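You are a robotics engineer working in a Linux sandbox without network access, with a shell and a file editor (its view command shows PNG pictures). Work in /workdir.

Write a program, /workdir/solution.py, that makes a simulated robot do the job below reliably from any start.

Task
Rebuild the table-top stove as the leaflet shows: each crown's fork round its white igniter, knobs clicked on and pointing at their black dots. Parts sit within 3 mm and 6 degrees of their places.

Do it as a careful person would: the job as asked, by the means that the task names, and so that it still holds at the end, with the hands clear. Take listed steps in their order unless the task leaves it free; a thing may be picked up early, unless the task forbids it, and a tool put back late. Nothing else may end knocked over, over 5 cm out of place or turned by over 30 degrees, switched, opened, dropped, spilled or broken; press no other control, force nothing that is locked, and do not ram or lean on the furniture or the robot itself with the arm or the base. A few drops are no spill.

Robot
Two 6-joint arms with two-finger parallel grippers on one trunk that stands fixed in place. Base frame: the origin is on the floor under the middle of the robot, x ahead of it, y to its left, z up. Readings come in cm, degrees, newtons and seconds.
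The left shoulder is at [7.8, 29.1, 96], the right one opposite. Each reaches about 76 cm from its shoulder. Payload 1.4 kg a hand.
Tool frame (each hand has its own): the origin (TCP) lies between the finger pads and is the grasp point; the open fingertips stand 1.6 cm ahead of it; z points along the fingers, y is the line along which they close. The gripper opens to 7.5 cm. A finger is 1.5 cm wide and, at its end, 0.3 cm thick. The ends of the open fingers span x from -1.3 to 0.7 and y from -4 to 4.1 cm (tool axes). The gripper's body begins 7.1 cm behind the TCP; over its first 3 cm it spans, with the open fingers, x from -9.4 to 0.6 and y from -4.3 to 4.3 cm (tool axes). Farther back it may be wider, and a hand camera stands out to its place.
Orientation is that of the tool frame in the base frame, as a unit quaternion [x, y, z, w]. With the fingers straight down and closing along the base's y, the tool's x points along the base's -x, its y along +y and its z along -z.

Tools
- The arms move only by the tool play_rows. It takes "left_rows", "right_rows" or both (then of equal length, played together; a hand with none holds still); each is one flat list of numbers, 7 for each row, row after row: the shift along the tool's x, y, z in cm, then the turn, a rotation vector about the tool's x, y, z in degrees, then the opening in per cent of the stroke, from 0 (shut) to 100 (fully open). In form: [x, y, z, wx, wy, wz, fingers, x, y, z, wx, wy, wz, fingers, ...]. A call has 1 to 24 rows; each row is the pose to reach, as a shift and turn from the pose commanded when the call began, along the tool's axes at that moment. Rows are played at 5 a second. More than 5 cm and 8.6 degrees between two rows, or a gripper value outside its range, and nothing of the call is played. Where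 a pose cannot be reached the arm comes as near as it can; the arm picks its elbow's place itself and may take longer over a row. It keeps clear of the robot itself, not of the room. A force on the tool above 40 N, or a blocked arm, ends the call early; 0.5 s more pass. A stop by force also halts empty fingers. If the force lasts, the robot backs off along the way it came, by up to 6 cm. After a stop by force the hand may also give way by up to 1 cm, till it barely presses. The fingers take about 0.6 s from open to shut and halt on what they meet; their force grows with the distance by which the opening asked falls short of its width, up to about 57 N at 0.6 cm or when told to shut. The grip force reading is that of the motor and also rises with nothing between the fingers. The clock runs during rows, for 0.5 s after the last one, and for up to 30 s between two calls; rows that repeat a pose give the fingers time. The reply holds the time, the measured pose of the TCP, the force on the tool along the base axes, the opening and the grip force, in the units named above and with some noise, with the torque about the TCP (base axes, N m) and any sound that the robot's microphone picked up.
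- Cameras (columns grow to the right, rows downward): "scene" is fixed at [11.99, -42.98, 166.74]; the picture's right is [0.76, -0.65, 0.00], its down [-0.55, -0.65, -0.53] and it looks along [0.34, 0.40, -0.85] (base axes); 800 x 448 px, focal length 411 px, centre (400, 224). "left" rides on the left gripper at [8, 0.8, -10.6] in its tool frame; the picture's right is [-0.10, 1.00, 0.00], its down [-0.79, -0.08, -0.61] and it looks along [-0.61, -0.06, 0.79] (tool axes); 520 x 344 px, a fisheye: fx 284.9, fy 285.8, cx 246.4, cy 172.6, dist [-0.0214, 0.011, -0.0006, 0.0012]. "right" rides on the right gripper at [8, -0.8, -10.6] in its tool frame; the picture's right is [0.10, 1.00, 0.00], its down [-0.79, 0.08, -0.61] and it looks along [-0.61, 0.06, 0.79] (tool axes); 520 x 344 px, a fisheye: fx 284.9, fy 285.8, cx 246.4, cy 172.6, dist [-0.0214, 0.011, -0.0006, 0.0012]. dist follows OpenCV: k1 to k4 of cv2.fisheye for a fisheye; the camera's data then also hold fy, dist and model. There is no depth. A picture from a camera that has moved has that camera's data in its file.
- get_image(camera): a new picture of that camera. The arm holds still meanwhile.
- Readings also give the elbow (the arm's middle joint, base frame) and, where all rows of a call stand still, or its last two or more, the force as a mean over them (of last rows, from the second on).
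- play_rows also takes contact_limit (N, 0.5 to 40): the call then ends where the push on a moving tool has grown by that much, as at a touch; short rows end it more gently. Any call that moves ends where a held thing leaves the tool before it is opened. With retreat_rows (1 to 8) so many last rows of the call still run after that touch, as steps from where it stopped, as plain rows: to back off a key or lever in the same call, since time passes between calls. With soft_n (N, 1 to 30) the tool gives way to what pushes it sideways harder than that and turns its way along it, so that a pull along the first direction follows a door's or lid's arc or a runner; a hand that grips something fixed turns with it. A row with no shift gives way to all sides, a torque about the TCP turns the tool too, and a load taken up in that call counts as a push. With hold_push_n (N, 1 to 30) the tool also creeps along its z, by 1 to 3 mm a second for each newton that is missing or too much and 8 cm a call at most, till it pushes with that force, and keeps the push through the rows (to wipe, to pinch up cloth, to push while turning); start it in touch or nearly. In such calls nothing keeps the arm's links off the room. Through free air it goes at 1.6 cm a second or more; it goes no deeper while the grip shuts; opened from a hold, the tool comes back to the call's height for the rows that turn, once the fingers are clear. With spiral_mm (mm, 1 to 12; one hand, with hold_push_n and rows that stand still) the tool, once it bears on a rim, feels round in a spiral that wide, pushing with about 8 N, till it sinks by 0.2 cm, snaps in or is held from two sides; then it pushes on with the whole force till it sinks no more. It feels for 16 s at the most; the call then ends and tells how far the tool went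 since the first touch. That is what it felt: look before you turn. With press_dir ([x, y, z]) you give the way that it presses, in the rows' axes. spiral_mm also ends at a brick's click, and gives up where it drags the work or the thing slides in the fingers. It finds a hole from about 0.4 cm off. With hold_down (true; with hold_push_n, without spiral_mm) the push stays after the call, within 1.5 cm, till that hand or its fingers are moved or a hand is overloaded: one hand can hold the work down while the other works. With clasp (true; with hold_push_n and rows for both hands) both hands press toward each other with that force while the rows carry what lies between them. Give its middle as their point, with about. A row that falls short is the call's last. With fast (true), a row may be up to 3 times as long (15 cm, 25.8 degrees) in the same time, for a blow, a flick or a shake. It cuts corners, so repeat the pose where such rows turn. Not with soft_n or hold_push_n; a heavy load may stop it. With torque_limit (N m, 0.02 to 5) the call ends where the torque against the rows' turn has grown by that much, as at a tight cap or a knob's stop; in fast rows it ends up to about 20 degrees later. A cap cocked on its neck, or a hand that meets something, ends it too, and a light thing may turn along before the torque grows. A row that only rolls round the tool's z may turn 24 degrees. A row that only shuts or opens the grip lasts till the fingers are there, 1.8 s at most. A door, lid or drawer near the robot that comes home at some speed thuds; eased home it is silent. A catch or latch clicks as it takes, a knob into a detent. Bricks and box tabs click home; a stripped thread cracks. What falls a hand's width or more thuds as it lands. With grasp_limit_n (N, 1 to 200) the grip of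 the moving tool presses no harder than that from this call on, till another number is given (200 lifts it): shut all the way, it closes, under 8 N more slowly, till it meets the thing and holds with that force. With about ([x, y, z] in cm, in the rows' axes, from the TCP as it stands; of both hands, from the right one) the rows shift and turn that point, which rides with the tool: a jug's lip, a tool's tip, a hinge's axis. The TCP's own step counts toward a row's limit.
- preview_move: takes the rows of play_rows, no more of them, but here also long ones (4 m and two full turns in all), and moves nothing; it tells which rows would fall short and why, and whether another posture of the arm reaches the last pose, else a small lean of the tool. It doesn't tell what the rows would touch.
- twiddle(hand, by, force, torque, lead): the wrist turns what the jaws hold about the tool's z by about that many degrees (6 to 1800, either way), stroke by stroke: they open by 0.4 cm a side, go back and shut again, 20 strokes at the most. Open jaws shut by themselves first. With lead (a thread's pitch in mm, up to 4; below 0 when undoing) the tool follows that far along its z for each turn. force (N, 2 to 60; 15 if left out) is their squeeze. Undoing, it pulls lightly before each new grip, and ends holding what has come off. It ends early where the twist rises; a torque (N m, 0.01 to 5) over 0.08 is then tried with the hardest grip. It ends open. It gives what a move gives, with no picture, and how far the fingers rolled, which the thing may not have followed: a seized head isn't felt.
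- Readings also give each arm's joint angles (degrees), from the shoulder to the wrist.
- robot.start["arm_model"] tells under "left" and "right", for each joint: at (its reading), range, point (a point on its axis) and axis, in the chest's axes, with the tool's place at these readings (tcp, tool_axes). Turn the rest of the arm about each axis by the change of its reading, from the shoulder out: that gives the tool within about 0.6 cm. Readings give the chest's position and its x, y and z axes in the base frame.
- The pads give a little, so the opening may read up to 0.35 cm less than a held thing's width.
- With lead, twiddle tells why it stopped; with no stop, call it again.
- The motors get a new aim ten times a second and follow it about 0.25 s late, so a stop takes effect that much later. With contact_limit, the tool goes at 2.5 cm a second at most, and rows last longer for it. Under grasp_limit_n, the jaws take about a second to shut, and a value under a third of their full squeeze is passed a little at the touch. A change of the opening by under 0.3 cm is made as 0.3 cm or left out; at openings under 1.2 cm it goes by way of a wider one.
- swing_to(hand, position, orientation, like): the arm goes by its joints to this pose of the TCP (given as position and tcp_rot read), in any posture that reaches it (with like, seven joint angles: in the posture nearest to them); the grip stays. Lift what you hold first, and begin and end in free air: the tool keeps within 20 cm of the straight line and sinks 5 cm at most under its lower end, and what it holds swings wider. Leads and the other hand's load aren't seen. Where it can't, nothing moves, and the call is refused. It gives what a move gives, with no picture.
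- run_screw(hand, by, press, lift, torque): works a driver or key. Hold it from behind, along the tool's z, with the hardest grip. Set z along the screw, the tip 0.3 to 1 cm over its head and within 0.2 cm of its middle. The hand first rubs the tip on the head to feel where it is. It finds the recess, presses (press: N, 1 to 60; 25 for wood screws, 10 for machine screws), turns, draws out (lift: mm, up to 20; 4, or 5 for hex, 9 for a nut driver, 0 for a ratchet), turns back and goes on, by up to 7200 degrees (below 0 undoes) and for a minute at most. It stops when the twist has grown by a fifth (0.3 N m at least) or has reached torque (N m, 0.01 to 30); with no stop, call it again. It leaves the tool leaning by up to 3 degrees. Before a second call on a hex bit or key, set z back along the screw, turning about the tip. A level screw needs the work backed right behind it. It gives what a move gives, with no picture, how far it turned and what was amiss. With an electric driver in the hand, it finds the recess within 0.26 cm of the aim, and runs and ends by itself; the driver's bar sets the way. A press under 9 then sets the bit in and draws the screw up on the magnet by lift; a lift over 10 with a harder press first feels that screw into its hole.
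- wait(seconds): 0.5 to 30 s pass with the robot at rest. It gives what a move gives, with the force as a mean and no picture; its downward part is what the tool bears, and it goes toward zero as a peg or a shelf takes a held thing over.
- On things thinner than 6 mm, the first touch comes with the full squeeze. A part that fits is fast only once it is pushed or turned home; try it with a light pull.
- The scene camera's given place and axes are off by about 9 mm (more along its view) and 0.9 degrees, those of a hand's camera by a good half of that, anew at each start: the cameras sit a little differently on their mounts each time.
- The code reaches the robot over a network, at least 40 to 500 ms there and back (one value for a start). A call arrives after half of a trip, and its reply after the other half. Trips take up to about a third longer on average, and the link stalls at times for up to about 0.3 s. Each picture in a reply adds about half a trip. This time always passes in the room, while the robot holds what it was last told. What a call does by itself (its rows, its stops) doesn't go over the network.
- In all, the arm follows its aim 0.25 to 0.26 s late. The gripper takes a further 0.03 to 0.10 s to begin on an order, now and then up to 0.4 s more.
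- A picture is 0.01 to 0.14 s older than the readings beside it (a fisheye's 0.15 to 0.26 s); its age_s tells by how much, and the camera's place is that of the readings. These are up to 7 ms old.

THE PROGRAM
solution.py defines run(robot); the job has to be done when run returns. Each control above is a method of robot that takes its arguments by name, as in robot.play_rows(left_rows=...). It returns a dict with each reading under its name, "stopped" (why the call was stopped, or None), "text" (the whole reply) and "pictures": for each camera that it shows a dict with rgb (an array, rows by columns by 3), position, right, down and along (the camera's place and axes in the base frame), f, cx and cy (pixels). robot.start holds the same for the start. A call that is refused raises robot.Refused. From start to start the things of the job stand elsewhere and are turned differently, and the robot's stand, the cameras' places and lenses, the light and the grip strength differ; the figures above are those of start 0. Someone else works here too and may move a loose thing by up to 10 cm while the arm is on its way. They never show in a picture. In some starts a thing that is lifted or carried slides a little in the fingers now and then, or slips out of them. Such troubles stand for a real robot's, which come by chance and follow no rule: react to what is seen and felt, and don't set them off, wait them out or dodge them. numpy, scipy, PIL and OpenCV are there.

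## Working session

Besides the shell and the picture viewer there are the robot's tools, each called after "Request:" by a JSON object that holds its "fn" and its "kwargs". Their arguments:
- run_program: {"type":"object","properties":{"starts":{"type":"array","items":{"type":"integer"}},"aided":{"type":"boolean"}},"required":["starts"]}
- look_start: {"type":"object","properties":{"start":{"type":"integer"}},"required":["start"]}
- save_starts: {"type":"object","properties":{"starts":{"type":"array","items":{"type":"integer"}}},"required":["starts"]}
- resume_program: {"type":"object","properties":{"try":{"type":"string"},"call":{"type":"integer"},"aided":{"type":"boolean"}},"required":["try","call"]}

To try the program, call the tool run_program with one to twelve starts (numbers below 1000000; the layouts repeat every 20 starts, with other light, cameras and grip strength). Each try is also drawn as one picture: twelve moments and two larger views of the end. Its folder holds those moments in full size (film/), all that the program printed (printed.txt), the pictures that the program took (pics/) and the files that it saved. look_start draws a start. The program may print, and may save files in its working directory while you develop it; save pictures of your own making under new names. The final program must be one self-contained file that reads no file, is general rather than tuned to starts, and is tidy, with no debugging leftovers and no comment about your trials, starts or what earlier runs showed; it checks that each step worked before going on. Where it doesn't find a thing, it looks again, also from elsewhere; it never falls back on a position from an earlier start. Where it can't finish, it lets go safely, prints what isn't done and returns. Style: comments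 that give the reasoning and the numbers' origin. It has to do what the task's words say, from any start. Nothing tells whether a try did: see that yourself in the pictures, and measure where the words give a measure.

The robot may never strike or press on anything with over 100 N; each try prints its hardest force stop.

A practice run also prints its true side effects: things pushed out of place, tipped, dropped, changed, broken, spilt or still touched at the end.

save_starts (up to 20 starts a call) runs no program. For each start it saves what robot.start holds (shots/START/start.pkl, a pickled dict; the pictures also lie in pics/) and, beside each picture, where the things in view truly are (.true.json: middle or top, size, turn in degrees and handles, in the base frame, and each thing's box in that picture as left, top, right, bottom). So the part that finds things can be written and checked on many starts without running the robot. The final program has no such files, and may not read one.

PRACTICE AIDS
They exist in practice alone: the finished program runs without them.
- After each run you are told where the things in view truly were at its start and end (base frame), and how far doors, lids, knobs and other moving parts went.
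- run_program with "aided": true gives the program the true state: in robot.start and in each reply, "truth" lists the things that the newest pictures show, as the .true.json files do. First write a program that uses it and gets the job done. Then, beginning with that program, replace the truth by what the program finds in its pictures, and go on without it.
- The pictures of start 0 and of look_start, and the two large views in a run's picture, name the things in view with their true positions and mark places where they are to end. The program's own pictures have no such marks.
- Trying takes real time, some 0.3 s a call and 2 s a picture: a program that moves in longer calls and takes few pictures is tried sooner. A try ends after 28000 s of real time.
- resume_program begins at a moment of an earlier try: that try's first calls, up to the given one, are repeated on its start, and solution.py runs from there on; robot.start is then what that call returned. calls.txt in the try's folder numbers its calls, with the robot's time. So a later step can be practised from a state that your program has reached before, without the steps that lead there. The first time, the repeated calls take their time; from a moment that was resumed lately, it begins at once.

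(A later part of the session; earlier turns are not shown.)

```bash
cd /workdir; cat src/50_job.py | head -420
```

```text
# ----------------------------------------------------------------------------------------------
# The job.
# ----------------------------------------------------------------------------------------------

# The leaflet's order: crowns, discs, pan supports, knobs.
STEPS = [*zip(CROWNS, STATIONS), *zip(DISCS, STATIONS), *itertools.product((SUPPORT, KNOB), STATIONS)]

# Poses of the left hand in the base frame (x, y, z, heading, tilt); the right hand's are their mirror images.
OVERVIEWS = [(38, 10, 104, -12, 15), (42, 14, 100, -30, 25), (40, 22, 102, -20, 20), (36, 4, 102, -30, 10)]
REST = (28, 42, 100, 0, 0)  # beside the table, out of the other arm's way

# Spots to look at (x, y in the stove's frame, left half): the table round the stove; its top and the far corners.
SIGHTS, MORE_SIGHTS = [(-19, 6), (-21, 31), (-8, 35), (8, 33)], [(-5, 4), (0, 15), (19, 33)]
STOVE_TOP = (-12, 12, -23, 23)

# Shifts (away from the shoulder, and sideways) for one push after another at a seat. Pressed on a rim, the soft arm
# skids outwards by some 4 mm, so a part that lands a little short slides in, and one that lands beyond does not.
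PECKS = [(-0.1, 0), (-0.26, 0), (-0.18, 0.13), (-0.18, -0.13), (0.05, 0),
         (-0.42, 0), (-0.2, 0.26), (-0.2, -0.26), (0.2, 0)]
ALLOWED = (0.27, 0.27, 5, 5)  # sideways, height, lean, turn: the task's 3 mm and 6 degrees, less the camera's doubt


def mirrored(side, x, y, z, heading, tilt):
    return pose((x, side * y, z), leaning(side * heading, tilt))


class Job:
    def __init__(self, robot):
        self.arms = [Arm(robot, 'left'), Arm(robot, 'right')]
        self.active = None           # the arm that is over the table
        self.loose, self.seated, self.given_up = [], {}, set()
        self.origin = None           # the tool's pose when it took the part that it holds
        self.last_seen = {}          # for each kind, where one of them went missing

    def parts(self, but=None):
        return [part for part in (*self.loose, *self.seated.values()) if part is not but]

    def obstacles(self, but=None):
        return Obstacles(self.parts(but))

    # Getting about

    def way(self, arm, q):
        """Joint readings on an arch to q that rises and draws in just far enough to clear everything."""
        s, obstacles, ways = np.linspace(0, 1, 41)[:, None], self.obstacles(), []
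        shares = s * s * (3 - 2 * s)
        direct = np.array([arm.tool(joints) for joints in arm.q + shares * (q - arm.q)])
        heights = direct[:, 2, 3:]
        dip = np.maximum(0, heights[0] + shares * (heights[-1] - heights[0]) - heights)
        inward = unit((arm.turret() - direct[:, :3, 3]) * (1, 1, 0))
        upward = (0, 0, 1) + 0.2 * inward  # a stretched arm has to draw in a little to rise
        steep, gentle = (1 - (2 * s - 1) ** power for power in (10, 4))
        arches = [((dip + lift * steep) * upward + tuck * gentle * inward, 0.1 * lift + 0.04 * tuck)
                  for lift, tuck in itertools.product((0, 1.5, 3, 4.5, 6, 9, 13, 18), (0, 2, 5, 9, 14, 20))]
        for shifts, cost in [(0, 0.05), *arches]:
            tools = direct.copy()
            tools[:, :3, 3] += shifts
            joints, spare, margin = arm.solve(tools)
            if ways and (spare[1:-1].min() < 0.1 or margin.min() < min(8, margin[0] - 1, margin[-1] - 1)):
                continue
            room = obstacles.round_hand(tools, max(arm.width, arm.opening * STROKE / 100))
            if arm.held:
                room = np.minimum(room, obstacles.round_load(arm.held, tools))
            # The soft joints lag by a cm or so, which matters less where the hand is slow: at both ends.
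            ends = [room[i] - 0.2 + 0.4 * norm(tools[:, :2, 3] - tools[i, :2, 3]) for i in (0, -1)]
            lack = np.maximum(0, np.minimum(2.8, np.minimum(*ends)) - room)
            ways.append((cost + (lack ** 2).sum() + np.maximum(0, -margin).sum(), joints))
        return CubicSpline(s[:, 0], min(ways, key=lambda way: way[0])[1])

    def travel(self, arm, q):
        if self.active not in (None, arm):
            self.park()
        self.active = arm
        if arm.adrift:
            arm.swing(arm.q)
        arm.follow(self.way(arm, q), 0.75 if arm.held else 1.0)

    def park(self):
        arm = self.active
        if arm:
            self.travel(arm, joints_for(arm.side, mirrored(arm.side, *REST))[0])
            self.active = None

    def rise(self, arm, height):
        """Lifts the hand straight up, drawing it in a little if the arm is too stretched for that."""
        tool = arm.tool()
        goals = [shifted(tool, (-back, 0, height)) for back in (0, 0.3, 0.6, 1.2)]
        arm.move(next(filter(arm.reaches, goals), goals[0]), pace=0.5)

    # Looking

    def look(self, arm):
        view = arm.picture()
        arm.fix(view, self.parts())
        return view

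    def lose(self, part):
        self.loose = [other for other in self.loose if other is not part]
        self.last_seen[part.kind.proper] = part.place[:2, 3]

    def scan(self, view, fallen=None):
        """Brings the list of loose parts up to date. A fallen kind is looked for on the stove too."""
        bare = view.without(self.loose)
        found = detect(bare)
        for z in {PLATE_TOP / 2, max(PLATE_TOP / 2, fallen.seat[1])} if fallen else ():
            known = found + [part for part in self.seated.values() if type(part.kind) is type(fallen)]
            found += [new for new in detect(bare, z, STOVE_TOP, [fallen]) if not any(map(new.overlaps, known))]
        for old in self.loose:
            rivals = [new for new in found if new.overlaps(old)]
            if rivals and type(rivals[0].kind) is type(old.kind) and rivals[0].apart(old) < 1.5:
                old.learn(rivals[0])
                found.remove(rivals[0])
                continue
            # Glare can hide a part from the search, so its outline is tried once more where it lay.
            there = refine(view, old, (0.4, 0.4, 0.2, 0.5, 0.5, 3), 8)
            if rivals or (there.shown > 0.85 and there.distance < 34 and there.support < PART_SEEN):
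                self.lose(old)
        self.loose += found

    def survey(self, x, y, aside=0, fallen=None):
        """Looks down on a spot as steeply as an arm can, with the heading turned aside by so much."""
        arm = self.active if self.active and abs(y) < 4 else self.arms[int(y < 0)]
        heading = bearing((x, y) - arm.turret()[:2]) + arm.side * aside
        for tilt in range(5, 55, 5):
            # What lies 17 cm ahead of the fingers shows in the middle of the picture's free half.
            goal = pose((x, y, -STOVE_HEIGHT), leaning(heading, tilt)) @ pose((0, 0, -17))
            if arm.reaches(goal) and self.obstacles().round_hand(goal, STROKE) > 2.5:
                arm.opening = 100.0
                self.travel(arm, arm.joints(goal))
                view = self.look(arm)
                self.scan(view, fallen)
                return view

    def explore(self):
        """Finds the stove, from one high place after another, and the parts round it, unless that is all known."""
        if all(arm.oriented for arm in self.arms):
            return
        self.loose = []
        for arm in self.arms[::-1]:
            self.park()
            for place in OVERVIEWS:
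                arm.swing(joints_for(arm.side, mirrored(arm.side, *place))[0])
                self.active, view = arm, arm.picture()
                arm.fit_mount(view)
                arm.find_stove(view, self.parts())
                if arm.oriented:
                    break
            else:
                raise Setback(f'the {arm.name} camera does not find the stove')
            arm.fix(view, self.parts())
            self.scan(view)
            for x, y in SIGHTS:
                self.survey(x, arm.side * y)

    def search(self, kind, aside):
        """Looks round till all parts of this kind are known, beginning where one was last seen."""
        x, y = self.last_seen.get(kind, (-18, 0))
        spots = [(a, side * b) for a, b in SIGHTS + MORE_SIGHTS for side in (1, -1)]
        for spot in [(x, y), *sorted(spots, key=lambda spot: (spot[1] * y < 0, np.hypot(spot[0] - x, spot[1] - y)))]:
            if sum(part.kind.proper is kind for part in self.parts()) < sum(step[0] is kind for step in STEPS):
                self.survey(*spot, aside, kind if kind in self.last_seen else None)

    def close_up(self, view, part):
        """Measures a part in a near picture; its size there also tells the table's height."""
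        lean = 0.7 if part.on_table() else 3
        near = realigned(view, refine(view, part.at(part.resting()), (0.25, 0.25, 0.25, lean, lean, 3), 10))
        if near.support < PART_SEEN:
            self.lose(part)
            raise Setback(f'the {part.kind.name} is not where it was')
        if abs(part.follow(near)) > 12:
            raise Setback(f'the {part.kind.name} is turned otherwise than it seemed')

    def inspect(self, arm):
        """Looks at the held part and at the stove in one picture. Gives the part in the stove's frame."""
        kind = arm.held.kind
        if not arm.grips(kind):
            raise Setback(f'the {kind.name} is no longer in the grip')
        if not arm.fit_load(self.look(arm)):
            raise Setback(f'the {kind.name} cannot be made out in the grip')
        return arm.held.at(arm.tool() @ arm.held.place)

    def sitting(self, view, part):
        """How a part that was let go at this pose has come to sit."""
        firm = (0.15, 0.15, 0.1, 0.7, 0.7, 3)
        near = refine(view, part, firm, 8)
        best = realigned(view, near)
        if best.support < 0.65:
            far = refine(view, refine(view, part, (0.7, 0.7, 0.6, 7, 7, 9), 22, 60), firm, 6)
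            # A fit that sinks into the part below hides its worst edges there, which must not count for it.
            if far.support * min(1.0, far.shown / (near.shown + 1e-9)) > best.support + 0.12:
                best = far
        # A mark has so few edges that the firm fit shows only half of a wrong turn.
        return refine(view, best, (0.05, 0.05, 0.02, 0.2, 0.2, 15), 6, 24)

    def approve(self, view, part, home):
        """Gives the part if a picture shows it sitting in its place. If it sits askew, it counts as loose again."""
        part = self.sitting(view, part.at(home))
        if part.support < 0.35:
            self.lose(part)
            raise Setback(f'the {part.kind.name} is not seen in its seat')
        if (np.abs(part.misfit(home)) > ALLOWED).any():
            self.loose.append(part)
            raise Setback(f'the {part.kind.name} sits askew')
        return part

    def review(self):
        """Looks once more at the topmost parts of each station, as later work may have shifted them."""
        for station in sorted(STATIONS, key=lambda y: -y * self.active.side if self.active else y):
            kinds = [kind for kind, y in STEPS if y == station and (kind, y) in self.seated]
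            topmost = [kind for kind in kinds if kind is not KNOB][-1:] + [kind for kind in kinds if kind is KNOB]
            view = self.survey(0, station) if topmost else None
            for kind in topmost if view else ():
                part = self.seated.pop((kind, station))
                self.seated[kind, station] = self.approve(view, part, kind.home(station))

    # Handling

    def take(self, plan):
        arm, part, kind, planned = plan.arm, plan.part, plan.part.kind, plan.part.resting()
        arm.opening = min(100.0, 100 * (kind.width + 2 * kind.approach) / STROKE)
        self.travel(arm, arm.joints(raised(planned @ plan.taking, HOVER)))
        view, part.distance = self.look(arm), np.inf
        self.scan(view)
        # From above, a disc's spigot may not show, and the search passes over what is seen too flatly.
        if kind is kind.proper and kind.upside_down(view, view.room @ part.place):
            part.learn(kind.fitted(view, part.resting()))
        if part not in self.loose or part.kind is not kind or abs(part.misfit(planned)[3]) > 12:
            raise Setback(f'the {kind.name} does not lie as it was seen before')
        self.close_up(view, part)
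        arm.move(raised(part.place @ plan.taking, 0.3), 0.35)
        for tries_left in (3, 2, 1, 0):
            self.close_up(self.look(arm), part)
            miss = (part.place @ plan.taking - arm.tool())[:3, 3]
            if norm(miss) < (0.22 if tries_left else 0.45):
                break
            if not tries_left:
                raise Setback(f'the fingers do not get to the {kind.name}')
            arm.move(part.place @ plan.taking, 0.15, upward=1.0)
        place = inverse(arm.tool()) @ part.place @ plan.taking @ inverse(plan.holding)
        arm.fingers(0)
        if not arm.grips(kind):
            raise Setback(f'the fingers closed to {arm.width} cm, which is not the {kind.name}')
        self.loose.remove(part)
        arm.hold(part, place)
        self.origin = arm.tool()
        if kind is KNOB and any(norm((part.place - kind.home(y))[:3, 3]) < 0.6 for y in STATIONS):
            self.pull_off(arm)
        self.rise(arm, HOVER)

    def pull_off(self, arm):
        """Pulls a knob off its spindle, harder step by step, so that the arm springs up no more than it must."""
        height = arm.tool()[2, 3]
        for force in range(4, 32, 3):
            arm.press([(0, 0, force)] * 2)
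            if arm.tool()[2, 3] - height > 1.5 + 0.05 * force:  # the links bend by 0.5 mm for each N
                return
        arm.press([(0, 0, f) for f in range(28, -1, -4)])
        raise Setback('the knob does not come off')

    def let_go(self, arm):
        """Hands the part's weight over, so that the arm doesn't spring up, then opens and rises."""
        kind = arm.held.kind
        arm.press([(0, 0, -kind.weight)])
        arm.held = None
        arm.fingers(kind.width + 1.4 * kind.approach)
        self.rise(arm, HOVER)

    def lower(self, arm, spot):
        """Lowers the part from a little over a spot till it stands there, and leaves it."""
        arm.move(raised(spot, 0.6) @ inverse(arm.held.place), 0.4)
        arm.move(raised(spot, -0.4) @ inverse(arm.held.place), pace=0.15, free=False)
        arm.press([(0, 0, -2 - arm.held.kind.weight)] * 2)
        part = arm.held.at(upright(*(arm.tool() @ arm.held.place)[:2, 3], spot[2, 3], yaw_of(spot)))
        self.loose.append(part)
        self.let_go(arm)

    def set_down(self, arm, spot):
        kind = arm.held.kind
        self.travel(arm, arm.joints(raised(spot, HOVER) @ inverse(arm.held.place)))
        view = self.look(arm)
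        arm.fit_load(view)
        self.scan(view)
        if self.obstacles().round_part(kind, spot) < 0:
            raise Setback(f'something now lies where the {kind.name} was to be set down')
        self.lower(arm, spot)

    def tip_over(self, arm, part, tilt):
        """Pitches a fallen part forward past its edge, and lets it drop onto its foot, or a knob onto its next side."""
        (cost,), (tool,) = tippings(part, arm, self.obstacles(), [tilt])
        if not np.isfinite(cost):
            raise Setback(f'there is no room to tip the {part.kind.name}')
        self.travel(arm, arm.joints(raised(tool, HOVER)))
        self.scan(self.look(arm))
        arm.move(tool, pace=0.25)
        self.lose(arm.held.at(arm.tool() @ arm.held.place))
        arm.held = None
        arm.fingers(STROKE)
        self.rise(arm, HOVER)

    def line_up(self, arm, target):
        """Holds the part at a pose over its seat, to within about half the play that the seat leaves."""
        for _ in range(3):
            arm.move(target @ inverse(arm.held.place), 0.08, pace=0.25)
            if (np.abs(self.inspect(arm).misfit(target)) < (0.12, 0.35, 1.5, 1.5)).all():
                return

    def push_in(self, arm, target):
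        """Lowers the part into its seat and rubs it in lightly. Gives the part as it sits then."""
        arm.move(raised(target, -0.1) @ inverse(arm.held.place), pace=0.1, free=False)
        rub = [1.5 * level(a) + (0, 0, -5) for a in range(0, 360, 45)]
        arm.press([(0, 0, -2), (0, 0, -4), *rub, (0, 0, -5), (0, 0, -3), (0, 0, -1)])
        return self.inspect(arm)

    def click(self, arm, home):
        """Presses a knob harder step by step till it clicks. Tells whether it is fast."""
        force = 1
        for more in (9, 13, 17, 21, 26, 32):  # a push fit takes up to 25 N
            if not arm.clicked:
                arm.press([(0, 0, -f) for f in (*np.linspace(force, more, 4)[1:], more)])
                force = more
        arm.press([(0, 0, -f) for f in np.linspace(force, 1, 8)[1:]])
        if not arm.clicked:
            arm.press([(0, 0, f) for f in (1, 2, 3, 4, 4)])  # it takes 5 N or more to pull one off
        return arm.clicked or self.inspect(arm).misfit(home)[1] < 0.25

    def seat(self, arm, home):
        kind = arm.held.kind
        self.travel(arm, arm.joints(raised(home, HOVER - 0.5) @ inverse(arm.held.place)))
        self.inspect(arm)
        outwards = turn(z=bearing(home[:3, 3] - arm.turret()))
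        for peck in PECKS:
            target = shifted(home, outwards[:, :2] @ peck)
            for entry in kind.entries:
                self.line_up(arm, raised(target, entry + 0.35))
            _, above, _, turned = self.push_in(arm, target).misfit(home)
            if kind is not KNOB and above < 0.22:
                break
            # A knob clicks on at any turn and is fast from then on, so its turn has to be right by now.
            ready = kind is KNOB and above < kind.entries[0] - 0.3 and (arm.clicked or abs(turned) < 2.5)
            if ready and self.click(arm, home):
                break
            self.rise(arm, 1.0)
        else:
            raise Setback(f'the {kind.name} does not go into its seat')
        part = arm.held
        self.let_go(arm)
        return self.approve(self.look(arm), part, home)

    def clear_hand(self, setback):
        """After a setback: puts back what the hand still holds, and gets it clear."""
        print(f'Setback: {setback}.')
        arm = self.active
        if arm:
            arm.mishaps.append(arm.tool())
        for patient in (True, True, False) if arm else ():  # what is held fast has to be let go where it is
            try:
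                if patient and arm.held and arm.grips(arm.held.kind):
                    if norm((arm.tool() - self.origin)[:3, 3]) > 1:
                        self.rise(arm, 2)
                        self.travel(arm, arm.joints(raised(self.origin, HOVER)))
                    self.lower(arm, self.origin @ arm.held.place)
                else:
                    if arm.held:
                        self.lose(arm.held.at(arm.tool() @ arm.held.place))
                    arm.held = None
                    arm.fingers(max(arm.width + 1.0, 2.0))
                    self.rise(arm, 2)
                return
            except Setback as further:
                print(f'Setback: {further}.')

    def bring(self, kind, station):
        """Brings a part of this kind home, by way of other places and over setbacks."""
        asides = [0, 35, -35, 0]
        for _ in range(16):
            try:
                self.explore()
                self.search(kind, asides[0])
                plans = [plan_for(part, kind.home(station), self.arms, self.obstacles(part))
                         for part in self.loose if part.kind.proper is kind]
                plan = min(filter(None, plans), key=lambda plan: plan.cost, default=None)
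                if not plan:
                    asides.pop(0)
                    if not asides:
                        return
                    # What seems to be in the way may have been misjudged from afar.
                    for part in [part for part in self.loose if part.kind.proper is kind]:
                        self.survey(*part.place[:2, 3], asides[0])
                    continue
                self.take(plan)
                if not plan.final:
                    self.set_down(plan.arm, plan.target)
                elif plan.part.kind is not kind:
                    self.tip_over(plan.arm, plan.part, plan.tilt)
                else:
                    self.seated[kind, station] = self.seat(plan.arm, plan.target)
                    return
            except Setback as setback:
                self.clear_hand(setback)

    def complete(self, steps):
        """Does those of these steps that are still open. Tells whether a second look bears them all out."""
        for index, (kind, station) in enumerate(steps):
            # A burner is built from the bottom up, so nothing goes over a part that is missing.
            ready = kind is KNOB or all(step in self.seated for step in steps[:index] if step[1] == station)
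            if ready and (kind, station) not in self.seated and (kind, station) not in self.given_up:
                self.bring(kind, station)
                if (kind, station) not in self.seated:
                    self.given_up.add((kind, station))
        try:
            self.explore()
            self.review()
        except Setback as setback:
            self.clear_hand(setback)
            return False
        return True

    def rebuild(self):
```

```bash
cd /workdir; tail -n 20 src/50_job.py; cat src/30_arm.py
```

```text
            self.clear_hand(setback)
            return False
        return True

    def rebuild(self):
        for count in (3, 6, 9, 12):
            any(self.complete(STEPS[:count]) for _ in range(4))
        for _ in range(3):
            try:
                self.park()
            except Setback as setback:
                self.clear_hand(setback)


def run(robot):
    job = Job(robot)
    job.rebuild()
    for kind, station in STEPS:
        if (kind, station) not in job.seated:
            print(f'Not done: the {kind.name} of the {SIZES[STATIONS.index(station)]} burner.')


# ----------------------------------------------------------------------------------------------
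# An arm: its soft joints, its camera, and what the pictures teach about its errors.
# ----------------------------------------------------------------------------------------------

STIFFNESS = np.array([80, 80, 80, 10, 10, 10])             # N m per radian, measured by pressing
FRICTION = np.array([0.14, 0.45, 0.45, 0.25, 0.17, 0.25])  # degrees by which a joint trails its aim
STROKE = 7.5
ROW_SHIFT, ROW_TURN = 3.5, 7.0                             # well under what a row may take
BLOCKED = (2.5, 6.0)                                       # the tool's lag (cm, degrees): twice the most in free air
STAND = (17, 88)                                           # front and top of the robot's stand, by preview_move
HAND = hand_points(STROKE)

# What stands between the joint readings and the fingers' pose in the stove's frame: the stove's
# x, y, z and yaw, each joint's offset, the hand's offset, and a rest that changes from pose to pose.
# For the stove, the figures only say where the search begins: on the table in front of the robot.
UNKNOWNS = np.array([60, 0, 78.75, 0, 0, 0, 0, 0, 0, 0, 0.2, 0, -0.35, 0, 0, 0, 0, 0, 0, 0, 0, 0])
DOUBTS = np.array([8, 10, 1, 5, 2, 2, 2, 2, 2, 2, 0.4, 0.4, 0.4, 1.5, 1.5, 1.5, 0.12, 0.12, 0.12, 0.3, 0.3, 0.3])
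STOVE_SEEN = 0.46  # share of the stove's edges: a right fit finds 0.5 to 0.8, a wrong one about 0.3


class Setback(Exception):
    """A step did not work out; the message says what was seen or felt."""


class Arm:
    def __init__(self, robot, name):
        self.robot, self.name, self.side = robot, name, 1 if name == 'left' else -1
        self.read(robot.start)
        self.aim, self.adrift = self.q, True  # the commanded joint angles; whether they are only guessed
        self.sag, self.winding, self.opening = np.zeros(6), np.zeros(6), 100.0
        self.unknowns, self.covariance = UNKNOWNS.astype(float), np.diag(DOUBTS ** 2)
        self.held = self.taken = None  # a Part, its place in the tool's frame; its place there at the grasp
        self.clicked = False           # whether a click was heard since the grasp
        self.oriented = False          # whether it knows where the stove stands
        self.mishaps = []              # the tool's poses at setbacks
        self.mount, self.mount_seen = None, -1.0  # the camera's pose in the tool's frame; how well that is borne out
        self.fit_mount(View(robot.start['pictures'][name]))

    def read(self, reply):
        name = self.name
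        self.told = pose(reply[f'{name}_position'], Rotation.from_quat(reply[f'{name}_tcp_rot']).as_matrix())
        self.width = reply[f'{name}_width']
        # The angles come rounded to 0.1 degrees; the position, read to 0.1 mm, sharpens them.
        q = np.delete(reply[f'{name}_joint angles'], 2)
        J, miss = jacobian(self.side, q)[:3], unstep(inverse(forward(self.side, q)) @ self.told)[:3]
        self.q = q + J.T @ np.linalg.solve(J @ J.T + 0.02 * np.eye(3), miss)

    def tool(self, q=None, change=0.0):
        """The fingers' true pose in the stove's frame, now or at other joint readings."""
        u, q = self.unknowns + change, self.q if q is None else q
        return inverse(upright(*u[:4])) @ forward(self.side, q + u[4:10]) @ step(u[10:16] + u[16:])

    def turret(self):
        """The place of its first joint in the stove's frame."""
        return carry(inverse(upright(*self.unknowns[:4])), turret(self.side))

    def solve(self, goals):
        """Joint readings for poses in the stove's frame, the reach left over, and the margin to the joints' ends.

        Nearness to the robot's stand counts as such a margin too, at 3 degrees for a cm.
        """
        u = self.unknowns
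        tools = upright(*u[:4]) @ goals @ inverse(step(u[10:16] + u[16:]))
        q, spare = joints_for(self.side, tools)
        q = q - u[4:10]
        clear = ((carry(tools, HAND[0])[..., ::2] - STAND).max(-1) - HAND[1]).min(-1)
        return q, spare, np.minimum(np.minimum(q - LOWEST, HIGHEST - q).min(-1), 3 * clear)

    def reaches(self, goal):
        _, spare, margin = self.solve(goal)
        return spare > 0.25 and margin > 1.5

    def joints(self, goal):
        if not self.reaches(goal):
            raise Setback(f'the {self.name} arm cannot reach {goal[:3, 3].round(1)}')
        return self.solve(goal)[0]

    # Moving

    def play(self, path):
        """Takes the aim through these joint angles, with rows in between where a step is too long."""
        aims = [self.aim]
        for q in np.clip(path, LOWEST + 0.5, HIGHEST - 0.5):
            aims += list(np.linspace(aims[-1], q, 2 + int(self.rows_between(aims[-1], q) / 1.15))[1:])
        for rows in np.array_split(aims[1:], -(-len(aims[1:]) // 24)):
            back, before = inverse(forward(self.side, self.aim)), self.q
            numbers = [float(x) for q in rows for x in (*unstep(back @ forward(self.side, q)), self.opening)]
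            try:
                reply = self.robot.play_rows(**{f'{self.name}_rows': numbers})
            except self.robot.Refused as refusal:
                raise Setback(f'a move was refused: {refusal}')
            self.read(reply)
            self.forget(norm(self.q - before))
            self.aim = rows[-1]
            self.clicked |= any(sound in reply['text'] for sound in ('snap', 'click'))
            if reply['stopped'] or 'out of reach' in reply['text']:
                self.aim, self.winding, self.adrift = self.q, np.zeros(6), True
                raise Setback(f"the {self.name} arm did not get there: {reply['stopped'] or 'out of reach'}")

    def rows_between(self, a, b):
        change = unstep(inverse(forward(self.side, a)) @ forward(self.side, b))
        return max(norm(change[:3]) / ROW_SHIFT, norm(change[3:]) / ROW_TURN)

    def rows_along(self, curve, pace):
        """Shares of the way along curve(0..1) for rows at an even speed, easing in and out."""
        s = np.linspace(0, 1, 25)
        q = [curve(share) for share in s]
        length = np.cumsum([0] + [self.rows_between(a, b) + 1e-6 for a, b in zip(q, q[1:])]) / pace
        ease = [0.25, 0.6] if length[-1] < 5 else [0.15, 0.3, 0.5, 0.75]
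        speeds = np.r_[ease, np.ones(max(0, int(np.ceil(length[-1] - 2 * sum(ease))))), ease[::-1]]
        return np.interp(np.cumsum(speeds) / speeds.sum() * length[-1], length, s)

    def swing(self, q):
        """Goes to joint angles in free air. Unlike rows, this sets the aim outright."""
        T = forward(self.side, q)
        try:
            self.read(self.robot.swing_to(hand=self.name, position=T[:3, 3].tolist(), like=np.insert(q, 2, 0).tolist(),
                                          orientation=Rotation.from_matrix(T[:3, :3]).as_quat().tolist()))
        except self.robot.Refused as refusal:
            raise Setback(f'a swing was refused: {refusal}')
        self.aim, self.adrift = q, False

    def wound(self, q, forces):
        """By how much each joint's aim has to lead it to put forces (N, stove's axes) on the held part."""
        J = jacobian(self.side, q)
        levers = np.degrees(J[:3].T) + np.cross(J[3:].T, self.held.place[:3, 3])
        return np.degrees(np.asarray(forces, float) @ self.tool(q)[:3, :3] @ levers.T / 100 / STIFFNESS)

    def follow(self, curve, pace=1.0, free=True):
        """Moves along a curve of joint readings, aiming beyond it by what friction, load and sag hold back."""
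        first, last = self.aim - curve(0.0), self.sag + FRICTION * np.tanh((curve(1.0) - curve(0.5)) / 0.1)
        if self.held:
            last += self.wound(curve(1.0), (0, 0, self.held.kind.weight))
        self.winding = np.zeros(6)
        self.play([curve(s) + first + (last - first) * min(1.0, 3 * s) for s in self.rows_along(curve, pace)])
        if free:
            lag = self.aim - self.q - last
            if (norm((jacobian(self.side, self.q) @ lag).reshape(2, 3)) > BLOCKED).any():
                self.play([self.q + self.sag])
                raise Setback(f'something holds the {self.name} arm back')
            self.sag = np.clip(self.sag + 0.4 * np.clip(lag, -1, 1), -1.2, 1.2)

    def move(self, goal, tolerance=None, upward=0.4, pace=0.4, free=True):
        """Moves the fingers straight to a pose, then corrects till they are read within tolerance of it."""
        start, q = self.tool(), self.joints(goal)
        twist = unstep(inverse(start) @ goal)
        self.follow(lambda s: self.solve(start @ step(s * twist))[0], pace, free)
        for _ in range(3 if tolerance else 0):
            miss = self.tool()[:3, 3] - goal[:3, 3]
            if norm(miss * (1, 1, upward)) < tolerance:
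                break
            self.play([self.aim + np.clip(q - self.q, -1.5, 1.5)])

    def press(self, forces):
        """Pushes with each of these forces in turn (N, stove's axes), on top of the aim without a push.

        Offsetting the aim along the push would make the soft arm skid, so each joint is wound up
        by just the torque that the force asks of it.
        """
        windings = self.wound(self.q, forces)
        slack, self.winding = self.aim - self.winding, windings[-1]
        self.play(slack + windings)

    def fingers(self, width):
        opening = float(np.clip(100 * width / STROKE, 0, 100))
        if opening != self.opening:
            self.opening = opening
            self.play([self.aim, self.aim])

    def grips(self, kind):
        """Whether the opening is that of this kind of part; the pads give by up to 0.35 cm."""
        return self.opening == 0 and -0.5 < self.width - kind.width < 0.25

    # Looking

    def fit_mount(self, view):
        """Finds the camera's place on the hand from the outlines of the open fingers."""
        outlines, told = finger_outlines(self.width), inverse(view.told) @ self.told
        # Their long edges run side by side and are easily mixed up, so it begins from several guesses.
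        for guess in itertools.product((0, -0.6, 0.6), (0, -0.6, 0.6), (0, -1.2, 1.2)):
            if self.mount_seen < 0.8:  # a right fit finds 0.7 to 0.9 of the edges, a wrong one about 0.5
                back = pose(guess) @ told
                match = fit([(view, outlines, lambda x: step(x) @ back)], (0.6,) * 3 + (0.5,) * 3, 20, 90)
                if match.support[0] > self.mount_seen:
                    self.mount, self.mount_seen = inverse(step(match.x) @ back), match.support[0]

    def forget(self, travel):
        """Lets the pose-bound rest of the errors fade as the joints travel (degrees)."""
        keep = np.r_[np.ones(16), np.full(6, np.exp(-travel / 30 - 0.05))]
        drift = (1 - keep[-1] ** 2) * np.r_[np.full(4, 0.02), np.full(6, 0.05), np.zeros(6), DOUBTS[16:]] ** 2
        self.unknowns *= keep
        self.covariance = self.covariance * np.outer(keep, keep) + np.diag(drift)

    def doubt(self):
        """The covariance of the tool's pose along its own axes, and the gain from there to the unknowns."""
        back = inverse(self.tool())
        H = np.stack([unstep(back @ self.tool(change=d)) for d in np.eye(len(UNKNOWNS)) * 0.01], axis=1) / 0.01
        spread = H @ self.covariance @ H.T
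        return spread, self.covariance @ H.T @ np.linalg.inv(spread)

    def believe(self, tool):
        """Changes the unknowns in the likeliest way that puts the tool at this pose."""
        for _ in range(3):
            self.unknowns += self.doubt()[1] @ unstep(inverse(self.tool()) @ tool)

    def dress(self, view, tool, things):
        """Tells a view where it was taken from and what stands in it."""
        hand = inverse(self.mount)
        view.room = hand @ inverse(tool)
        view.blockers = [(hand_shape(self.width), hand), (STOVE, view.room), (LEAFLET, view.room)]
        view.blockers += [(part.shape, view.room @ part.place) for part in things]
        if self.held:
            view.blockers.append((self.held.shape, hand @ self.held.place))

    def fit_stove(self, view, tool, things, prior, reach, tries, marks=()):
        """Fits the tool's pose to the edges of the stove, and of those parts that are to serve as marks."""
        self.dress(view, tool, things)
        fixed = [(STOVE, np.eye(4)), *((part.shape, part.place) for part in marks)]
        return fit([(view, shape, lambda x, place=place: inverse(tool @ step(x) @ self.mount) @ place)
                    for shape, place in fixed], prior, reach, tries)

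    def find_stove(self, view, things):
        """Looks for the burner plates all over the table, and takes the pose that fits the stove best."""
        def improve(tool, station):
            # The plate's place in the picture is known, the turn about it is not.
            pivot = inverse(tool) @ upright(BURNER_X, station, 0)
            H = np.stack([unstep(pivot @ step(d) @ inverse(pivot)) for d in np.diag((0.8, 0.8, 1, 3, 3, 4))], axis=1)
            match = self.fit_stove(view, tool, things, H @ H.T, 22, 32, seated)
            return match.support @ match.count / max(400, match.count.sum()), tool @ step(match.x), station

        tool, seated = self.tool(), [part for part in things if not part.on_table()]
        self.dress(view, tool, [])
        view.blockers = view.blockers[:1]
        plates = view.ring_scores((-22, 28, -36, 36), PLATE_TOP, [(4.9, 5.3, 5.7)])[0][:6]
        found = [improve(upright(BURNER_X, station, 0, yaw) @ pose((-x, -y, 0)) @ tool, station)
                 for (_, x, y), station, yaw in itertools.product(plates, STATIONS, (-4, 4))]
        for count in (6, 3):
            found = [improve(*guess[1:]) for guess in sorted(found, key=lambda guess: -guess[0])[:count]]
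        support, tool, _ = max(found, key=lambda guess: guess[0], default=(0, None, 0))
        self.oriented = support > STOVE_SEEN and self.mount_seen > 0.6
        if self.oriented:
            self.covariance[:4, :4] += np.diag(DOUBTS[:4] ** 2)
            self.believe(tool)

    def fix(self, view, things):
        """Learns the hand's pose from the stove in a picture or, if too little of that shows, from loose parts."""
        spread, gain = self.doubt()
        for widen, reach, tries in ((1, 10, 24), (3, 30, 100)):
            match = self.fit_stove(view, self.tool(), things, widen ** 2 * spread, reach, tries)
            if match.count[0] > 110 and match.support[0] > STOVE_SEEN:
                self.believe(self.tool() @ step(match.x))
                self.covariance += gain @ (match.covariance - spread) @ gain.T
                break
        else:
            if match.count[0] > 200 and match.support[0] < 0.8 * STOVE_SEEN:
                self.oriented = False
                raise Setback('the stove is not where it was')
            # Loose parts may have been moved, so they have to fit well and don't lessen the doubt.
            marks = [part for part in things if part.on_table() and norm((view.room @ part.place)[:3, 3]) < 35]
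            match = self.fit_stove(view, self.tool(), things, 9 * spread, 30, 100, marks)
            if match.count[1:].sum() > 60 and match.support @ match.count > 0.55 * match.count.sum():
                self.believe(self.tool() @ step(match.x))
        self.dress(view, self.tool(), things)

    def hold(self, part, place):
        self.held, self.taken, self.clicked = part.at(place), place, False

    def fit_load(self, view):
        """Finds how the held part sits in the fingers. Tells whether it could."""
        def near(place, prior, reach, tries):
            # Between two flat pads a part can slide along them and turn, but hardly move across them.
            along = unit(np.cross((0, 1, 0), place[:3, 2]))
            pads = pose((0, 0, 0.5), np.c_[along, (0, 1, 0), np.cross(along, (0, 1, 0))])
            rest = inverse(pads) @ place
            seen = inverse(self.mount) @ pads
            match = fit([(view, self.held.shape, lambda x: seen @ step(x) @ rest)], prior, reach, tries)
            return match.support[0], pads @ step(match.x) @ rest

        # A dark part hardly stands out from the fingers and glare can drown a knob's mark, so the pose
        # at the grasp counts till a slide fits plainly better. A part slides by its weight, downwards,
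        # and does not spin about its own axis; along the line of sight the picture tells little.
        firm = (0.04, 0.07, 0.08, 0.6, 1.2, 1.8)
        support, place = near(self.taken, firm, 6, 8)
        if support < 0.72:
            slid = near(self.taken, (0.06, 0.1, 0.5, 1, 8, 0.3), 24, 80)[1]
            other, moved = near(slid, firm, 6, 8)
            if other > max(support + 0.08, 0.5):
                support, place, self.taken = other, moved, slid
        self.held.place, self.held.support = place, support
        return support > 0.35

    def picture(self):
        """A picture is a quarter of a second old when it comes, so the arm has to have come to rest before."""
        self.read(self.robot.wait(seconds=0.5))
        return View(self.robot.get_image(camera=self.name)['pictures'][self.name])
```

```bash
cd /workdir; cat src/25_parts.py
```

```text
# ----------------------------------------------------------------------------------------------
# The kinds of part, and finding them in a picture.
# ----------------------------------------------------------------------------------------------

class Kind:
    """What the parts of one kind share; the subclasses hold the figures for each family.

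    tips is the height over the part's foot at which the fingers end, seat the x and z of its foot
    when it is home, and entries the heights over the seat at which it can catch on something.
    weight (N) is reckoned from how far the arm sags under it.
    """

    period = 360      # the turn about its axis after which a part looks the same; 0 for any turn
    fork = 0.0        # how far something stands out beyond the radius
    inset = 0.0       # how far from the axis, towards the hand, the fingers take it
    skews = (0,)      # angles by which the closing fingers may have to swing it into line
    approach = 0.8    # gap between the part and each open finger
    least = 0.55      # share of its edges that a picture has to bear out
    stray = 0.0       # how far from its axis the search for circles may put it

    def __init__(self, name, radius, rings, shape):
        self.name, self.radius, self.rings, self.shape = name, radius, rings, shape
        self.width = 2 * radius  # between the fingers
        self.body = Shape()
        self.body.lathe(0, 0, [(radius, 0), (radius, self.ring_height)], ())
        self.proper = self
        self.overturned = self.fallen('overturned', Posed(shape, pose((0, 0, self.height), turn(x=180))))

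    def fallen(self, how, shape):
        """A part that has fallen over counts as a kind of its own."""
        other = copy.copy(self)
        other.name, other.shape = f'{how} {self.name}', shape
        return other

    def home(self, station):
        return upright(self.seat[0], station, self.seat[1])

    def skin(self, eye):
        """Points on the part that show its own colour to an eye at this place."""
        facing = bearing(eye) + np.linspace(-65, 65, 9)
        return np.array([self.radius * level(a) + (0, 0, share * self.height) for a in facing for share in (0.2, 0.85)]
                        + [0.78 * self.radius * level(a) + (0, 0, self.height) for a in range(0, 360, 30)])

    def centred(self, view, place):
        """The place near this one at which the part's skin shows most of its own colour."""
        T = view.room @ place
        shifts = np.array([(x, y, 0) for x in np.arange(-8, 9) for y in np.arange(-8, 9)]) * self.stray / 8
        points = shifts[:, None] + self.skin(inverse(T)[:3, 3])
        colours, shows = view.colours(carry(T, points.reshape(-1, 3)))
        value = colours @ self.colour
        value = np.where(shows, value, np.median(value)).reshape(len(shifts), -1).mean(1)
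        return place @ pose(shifts[np.argmax(value - 0.01 * norm(shifts))])

    def tinted(self, view, T):
        """Whether the colour there, over that of the surroundings and as logarithms, is this kind's."""
        own, shows = view.colours(carry(T, self.skin(inverse(T)[:3, 3])))
        ring = [(self.radius + 1.8) * level(a) + (0, 0, OFF_GROUND) for a in range(0, 360, 15)]
        around, clear = view.colours(carry(T, ring))
        seen = min(shows.sum(), clear.sum()) >= 4
        return seen and self.coloured(*np.median(own[shows], 0) - np.median(around[clear], 0))

    def fitted(self, view, place):
        """The part that fits best near this pose, at any turn and either way up."""
        part = Part(self, place)
        prior = (0.4, 0.4, 0.1, 0.3, 0.3, 0.01) if part.on_table() else (0.4, 0.4, 0.3, 6, 6, 0.01)
        part = refine(view, part, prior, 6 if part.on_table() else 10, 16)
        if part.support > PART_SEEN and self.upside_down(view, view.room @ part.place):
            part = refine(view, Part(self.overturned, upright(*part.place[:2, 3], place[2, 3])), prior, 8, 16)
        return aligned(view, part)

    def best_turn(self, view, T):
        """The turn about the part's axis at which its fork, mark or bars show, and how plainly they do."""
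        yaws = np.arange(0, self.period, 3.0)
        points = np.vstack([carry(upright(0, 0, 0, yaw), self.marker()) for yaw in yaws])
        colours, shows = view.colours(carry(T, points))
        # A fork shows neither behind its crown nor right in front of it.
        eye = inverse(T)[:3, 3]
        shows &= ~self.body.hides(eye, points + self.fork * unit(points - eye), 0)
        if not shows.any():
            return 0.0, 0.0
        value = colours @ self.marker_colour
        # A turn that hides the marker scores 0, and so wins if the marker shows nowhere.
        score = (np.clip(value - np.median(value[shows]) - 0.12, -0.15, 0.5) * shows).reshape(len(yaws), -1).mean(1)
        best = gaussian_filter1d(score, 1.0, mode='wrap').argmax()
        return yaws[best], score[best]

    def upside_down(self, view, T):
        return False

    def grip(self, heading, tilt, skew=0):
        """The tool's pose in the part's frame for taking it with this heading and tilt."""
        axes = leaning(heading + skew, tilt)
        # Upright pads take a part by their middle, those at 45 degrees right over their lowest corner.
        back = self.inset + 0.7 * max(0.0, 1 - tilt / 45)
        return pose((0, 0, self.tips) - back * level(heading) - axes @ FINGER_CORNER, axes)

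    def grip_cost(self, heading):
        """The cost of taking it with this heading in its own frame."""
        return 0.0


class Crown(Kind):
    height, ring_height, fork, tips, weight = CROWN_HEIGHT, CROWN_HEIGHT, 1.3, 0.5, 0.8
    seat, entries = (BURNER_X, PLATE_TOP), (1.53, 0.78)  # the igniter comes first, then the boss
    marker_colour = (0, 1, -1)  # brass is yellower than wood, and than a red knob beside it
    tipping = 120               # it balances on its edge at 105 to 112 degrees

    def marker(self):
        return np.array([(-self.radius - x, y, 0.3) for x in (0.35, 0.65, 0.95) for y in (-0.55, 0.55)])

    def best_turn(self, view, T):
        if self.proper is self:
            return super().best_turn(view, T)
        # Overturned, it mostly shows its fork against its own wall, so the edges have to tell instead of the colour.
        prior = (0.1, 0.1, 0.05, 0.1, 0.1, 4)
        matches = {yaw: fit([(view, self.shape, lambda x: T @ upright(0, 0, 0, yaw) @ step(x))], prior, 5, 6)
                   for yaw in range(0, 360, 10)}
        yaw = max(matches, key=lambda yaw: matches[yaw].support @ matches[yaw].count)
        return yaw + matches[yaw].x[5], matches[yaw].support[0]

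    def upside_down(self, view, T):
        """Its slots lie in the upper half of its wall, and make that half 2 to 8 times as uneven as the other."""
        arc = np.array([self.radius * level(a) for a in bearing(inverse(T)[:3, 3]) + np.arange(-50, 51, 2)])
        uneven = []
        for z in (0.45, 1.15):
            colours, shows = view.colours(carry(T, arc + (0, 0, z)))
            ripple = np.abs(colours[:, 0] - gaussian_filter1d(colours[:, 0], 3))
            uneven.append(0.01 + np.median(ripple * shows))
        return uneven[0] > 1.5 * uneven[1]

    def grip(self, heading, tilt, skew=0):
        # With the fork to the side, a finger has to stay over it.
        return raised(super().grip(heading, tilt, skew), 0.35 * (abs(wrap(heading, 180)) > 50))

    def grip_cost(self, heading):
        # So shallow a grip is the last resort. To be tipped over, it needs the fork towards the hand.
        aside = abs(wrap(heading, 180 if self.proper is self else 360))
        return 0.0 if aside < 40 else 2.0 if aside < 50 else 20.0 if self.proper is self else np.inf

    def coloured(self, red, green, blue):
        return red - blue > 0.25 and red - green < 0.4


class Disc(Kind):
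    height, ring_height, period, tips, weight = 1.2, 1.0, 0, 0.22, 0.6
    seat, entries = (BURNER_X, PLATE_TOP + CROWN_HEIGHT - SPIGOT), (SPIGOT,)
    least = 0.63   # so plain a shape is easily mimicked
    tipping = 106  # it balances on its edge at 95 degrees

    def __init__(self, name, radius, spigot):
        super().__init__(name, radius, (radius,), disc_shape(radius, spigot))
        self.overturned.least = 0.5  # its spigot sets it apart
        self.spigot = Posed(spigot_shape(spigot), self.overturned.shape.T)

    def upside_down(self, view, T):
        """A spigot shows half of its edges or more; the shine on a disc's top mimics 0.4 at most."""
        terms = [(view, shape, lambda x: T @ step(x)) for shape in (self.overturned.shape, self.spigot)]
        match = fit(terms, (0.5, 0.5, 0.1, 1, 1, 0.01), 8, 16)
        return match.count[1] > 20 and match.support[1] > 0.45

    def skin(self, eye):
        return np.array([share * self.radius * level(a) + (0, 0, 1.1)
                         for a in range(0, 360, 30) for share in (0.3, 0.7)])

    def coloured(self, red, green, blue):
        return green < -0.35 and red - blue < 0.15 or red - blue < -0.15


class Support(Kind):
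    height, ring_height, period, inset, tips, approach, weight = 4.2, 0.71, 90, 4.8, 2.6, 1.2, 2.2
    skews = (0, -15, 15, -30, 30)
    seat, entries = (BURNER_X, 0.0), (PLATE_TOP,)
    stray, colour, marker_colour = 2.8, (0, -1, 0), (0, -0.5, 0)  # black all over

    def __init__(self, *figures):
        super().__init__(*figures)
        self.width = 0.6  # it is taken by one of its four bars

    def marker(self):
        return np.array([r * level(a) + (0, 0, 3.75) for r in (3, 4, 5, 5.7) for a in (45, 135, 225, 315)])

    def grip_cost(self, heading):
        return 0.0 if abs(wrap(heading - 45, 90)) < 1 else np.inf

    def skin(self, eye):
        return np.array([5.75 * level(a) + (0, 0, 0.4) for a in range(0, 360, 10)])

    def coloured(self, red, green, blue):
        return green < -0.7


class Knob(Kind):
    height, ring_height, tips, weight = 2.4, 2.34, 0.8, 0.1
    seat, entries = (SPINDLE_X, 0.18), (1.18,)
    stray, colour, marker_colour = 2.0, (1, -1, 0), (0, 1, 0)  # red, with a white mark
    tipping = 85  # it can rest on its side, so it is turned over by a quarter at a time

    def __init__(self, *figures):
        super().__init__(*figures)
        self.overturned.period = 0
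        # On its side it rests on its taper, with its top towards -x.
        self.lying = self.fallen('lying', Posed(blank_knob_shape(), pose((1.17, 0, 1.75), turn(y=-96))))
        self.lying.height = 3.5

    def fitted(self, view, place):
        part = super().fitted(view, place)
        if part.turn_seen and part.support > self.least:
            return part
        # Without its mark it may have fallen over. A fallen one shows 0.7 of its edges or more, a false fit less.
        guesses = [Part(self.lying, place @ upright(0, 0, 0, yaw)) for yaw in range(0, 360, 30)]
        other = max((refine(view, guess, (0.6, 0.6, 0.1, 0.3, 1.5, 10), 16, 24)
                     for guess in (Part(self.overturned, place), *guesses)), key=lambda other: other.support)
        return other if other.support > max(part.support + 0.1, 0.68) else part

    def grip_cost(self, heading):
        # A lying knob is taken along its axis; tipped from the wrong end, it lands on its head.
        return {0: 0.0, 180: 3.0}.get(heading, np.inf) if self is self.proper.lying else 0.0

    def marker(self):
        return np.array([(x, 0, 2.475) for x in (0.5, 0.75, 1.0, 1.25)])

    def coloured(self, red, green, blue):
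        return red - green > 0.4


SIZES = ('large', 'medium', 'small')
CROWNS = [Crown(f'{size} crown', radius, (radius, hole), crown_shape(radius, hole))
          for size, radius, hole in zip(SIZES, CROWN_RADII, (1.57, 1.21, 0.855))]
DISCS = [Disc(f'{size} disc', radius, spigot)
         for size, radius, spigot in zip(SIZES, (2.925, 2.478, 2.03), (1.52, 1.17, 0.81))]
SUPPORT = Support('pan support', 6.1, (5.4, 6.1), support_shape())
KNOB = Knob('knob', 1.745, (1.615,), knob_shape())
KINDS = [*CROWNS, *DISCS, SUPPORT, KNOB]
PART_SEEN = 0.38  # share of a part's edges: a right fit finds 0.46 or more, one on bare wood 0.35 at most
OFF_GROUND = 0.3  # a lower point would count as hidden by the stove's top if the part stands on that
TABLE = (-29, 33, -48, 48)  # the table's top round the stove, with a few cm to spare


class Part:
    """A part at a pose in the stove's frame, and how well a picture bore that out."""

    def __init__(self, kind, place):
        self.kind, self.place = kind, place
        self.shape = copy.copy(kind.shape)  # its own, so that it is not taken to hide itself
        self.support, self.shown, self.distance, self.turn_seen = 1.0, 1.0, 0.0, True

    def at(self, place):
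        part = copy.copy(self)
        part.place = place
        return part

    def resting(self):
        """Its pose, set level if it stands on the table. On the stove it may lean on something."""
        return upright(*self.place[:3, 3], yaw_of(self.place)) if self.on_table() else self.place

    def on_table(self):
        return self.place[2, 3] < -STOVE_HEIGHT / 2

    def apart(self, other):
        return norm(self.place[:2, 3] - other.place[:2, 3])

    def overlaps(self, other):
        return self.apart(other) < 0.8 * (self.kind.radius + other.kind.radius)

    def misfit(self, target):
        """How far it is off a pose: sideways, in height, in lean and in turn."""
        off, period = inverse(target) @ self.place, self.kind.period
        return norm(off[:2, 3]), off[2, 3], lean_of(off), wrap(yaw_of(off), period) if period else 0.0

    def follow(self, new):
        """Takes over the pose from a later look. Tells by how much that turns it."""
        # Of the turns that look the same it keeps the nearest, as a planned grip is tied to it.
        turned = new.misfit(self.resting())[3] if new.turn_seen >= self.turn_seen else 0.0
        self.place = new.resting() @ upright(0, 0, 0, yaw_of(self.place) + turned - yaw_of(new.place))
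        return turned

    def learn(self, new):
        """Takes over what a later look tells, unless that was from much farther away."""
        if 0.75 * new.distance < self.distance or new.turn_seen > self.turn_seen:
            self.follow(new)
            self.distance, self.turn_seen = new.distance, self.turn_seen or new.turn_seen
            if new.kind is not self.kind:
                self.kind, self.shape = new.kind, new.shape


def refine(view, part, prior, reach, tries=40):
    """The part as fitted near its pose. prior is over shifts and turns along the part's own axes."""
    T = view.room @ part.place
    match = fit([(view, part.shape, lambda x: T @ step(x))], prior, reach, tries)
    part = part.at(part.place @ step(match.x))
    part.support, part.distance = match.support[0], norm(T[:3, 3])
    points = np.maximum(part.shape.points[::2], (-np.inf, -np.inf, OFF_GROUND))
    part.shown = view.free(carry(T @ step(match.x), points), but=part.shape).mean()
    return part


def aligned(view, part):
    """The part as fitted at the turn at which its marker shows."""
    if part.kind.period:
        yaw, plain = part.kind.best_turn(view, view.room @ part.place)
        part = refine(view, part.at(part.place @ upright(0, 0, 0, yaw)), (0.2, 0.2, 0.1, 0.3, 0.3, 2), 4, 12)
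        part.turn_seen = plain > 0.08
    return part


def realigned(view, part):
    """The fitted part, at another turn if its marker shows there and its edges fit plainly better."""
    turned = aligned(view, part)
    return turned if turned.turn_seen and turned.support > part.support + 0.08 else part


def detect(view, z=-STOVE_HEIGHT, area=TABLE, kinds=KINDS):
    """All parts that a picture shows standing at this height, near and steeply enough to tell their sizes apart."""
    eye, found = inverse(view.room)[:3, 3], []
    farthest = min(52, (eye[2] - z) / np.sin(np.radians(20)))
    for ring_height in {kind.ring_height for kind in kinds}:
        family = [kind for kind in kinds if kind.ring_height == ring_height]
        for kind, spots in zip(family, view.ring_scores(area, z + ring_height, [kind.rings for kind in family])):
            near = [upright(x, y, z) for _, x, y in spots if norm(eye - (x, y, z)) < farthest]
            near = near[:14] + [kind.centred(view, place) for place in near[:6] if kind.stray]
            found += [kind.fitted(view, place) for place in near if kind.tinted(view, view.room @ place)]
    parts = []
    for part in sorted((p for p in found if p.support > p.kind.least and p.shown > 0.5),
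                       key=lambda p: -p.support - (p.kind is SUPPORT)):
        if not any(part.overlaps(other) for other in parts):
            parts.append(part)
    return parts
```

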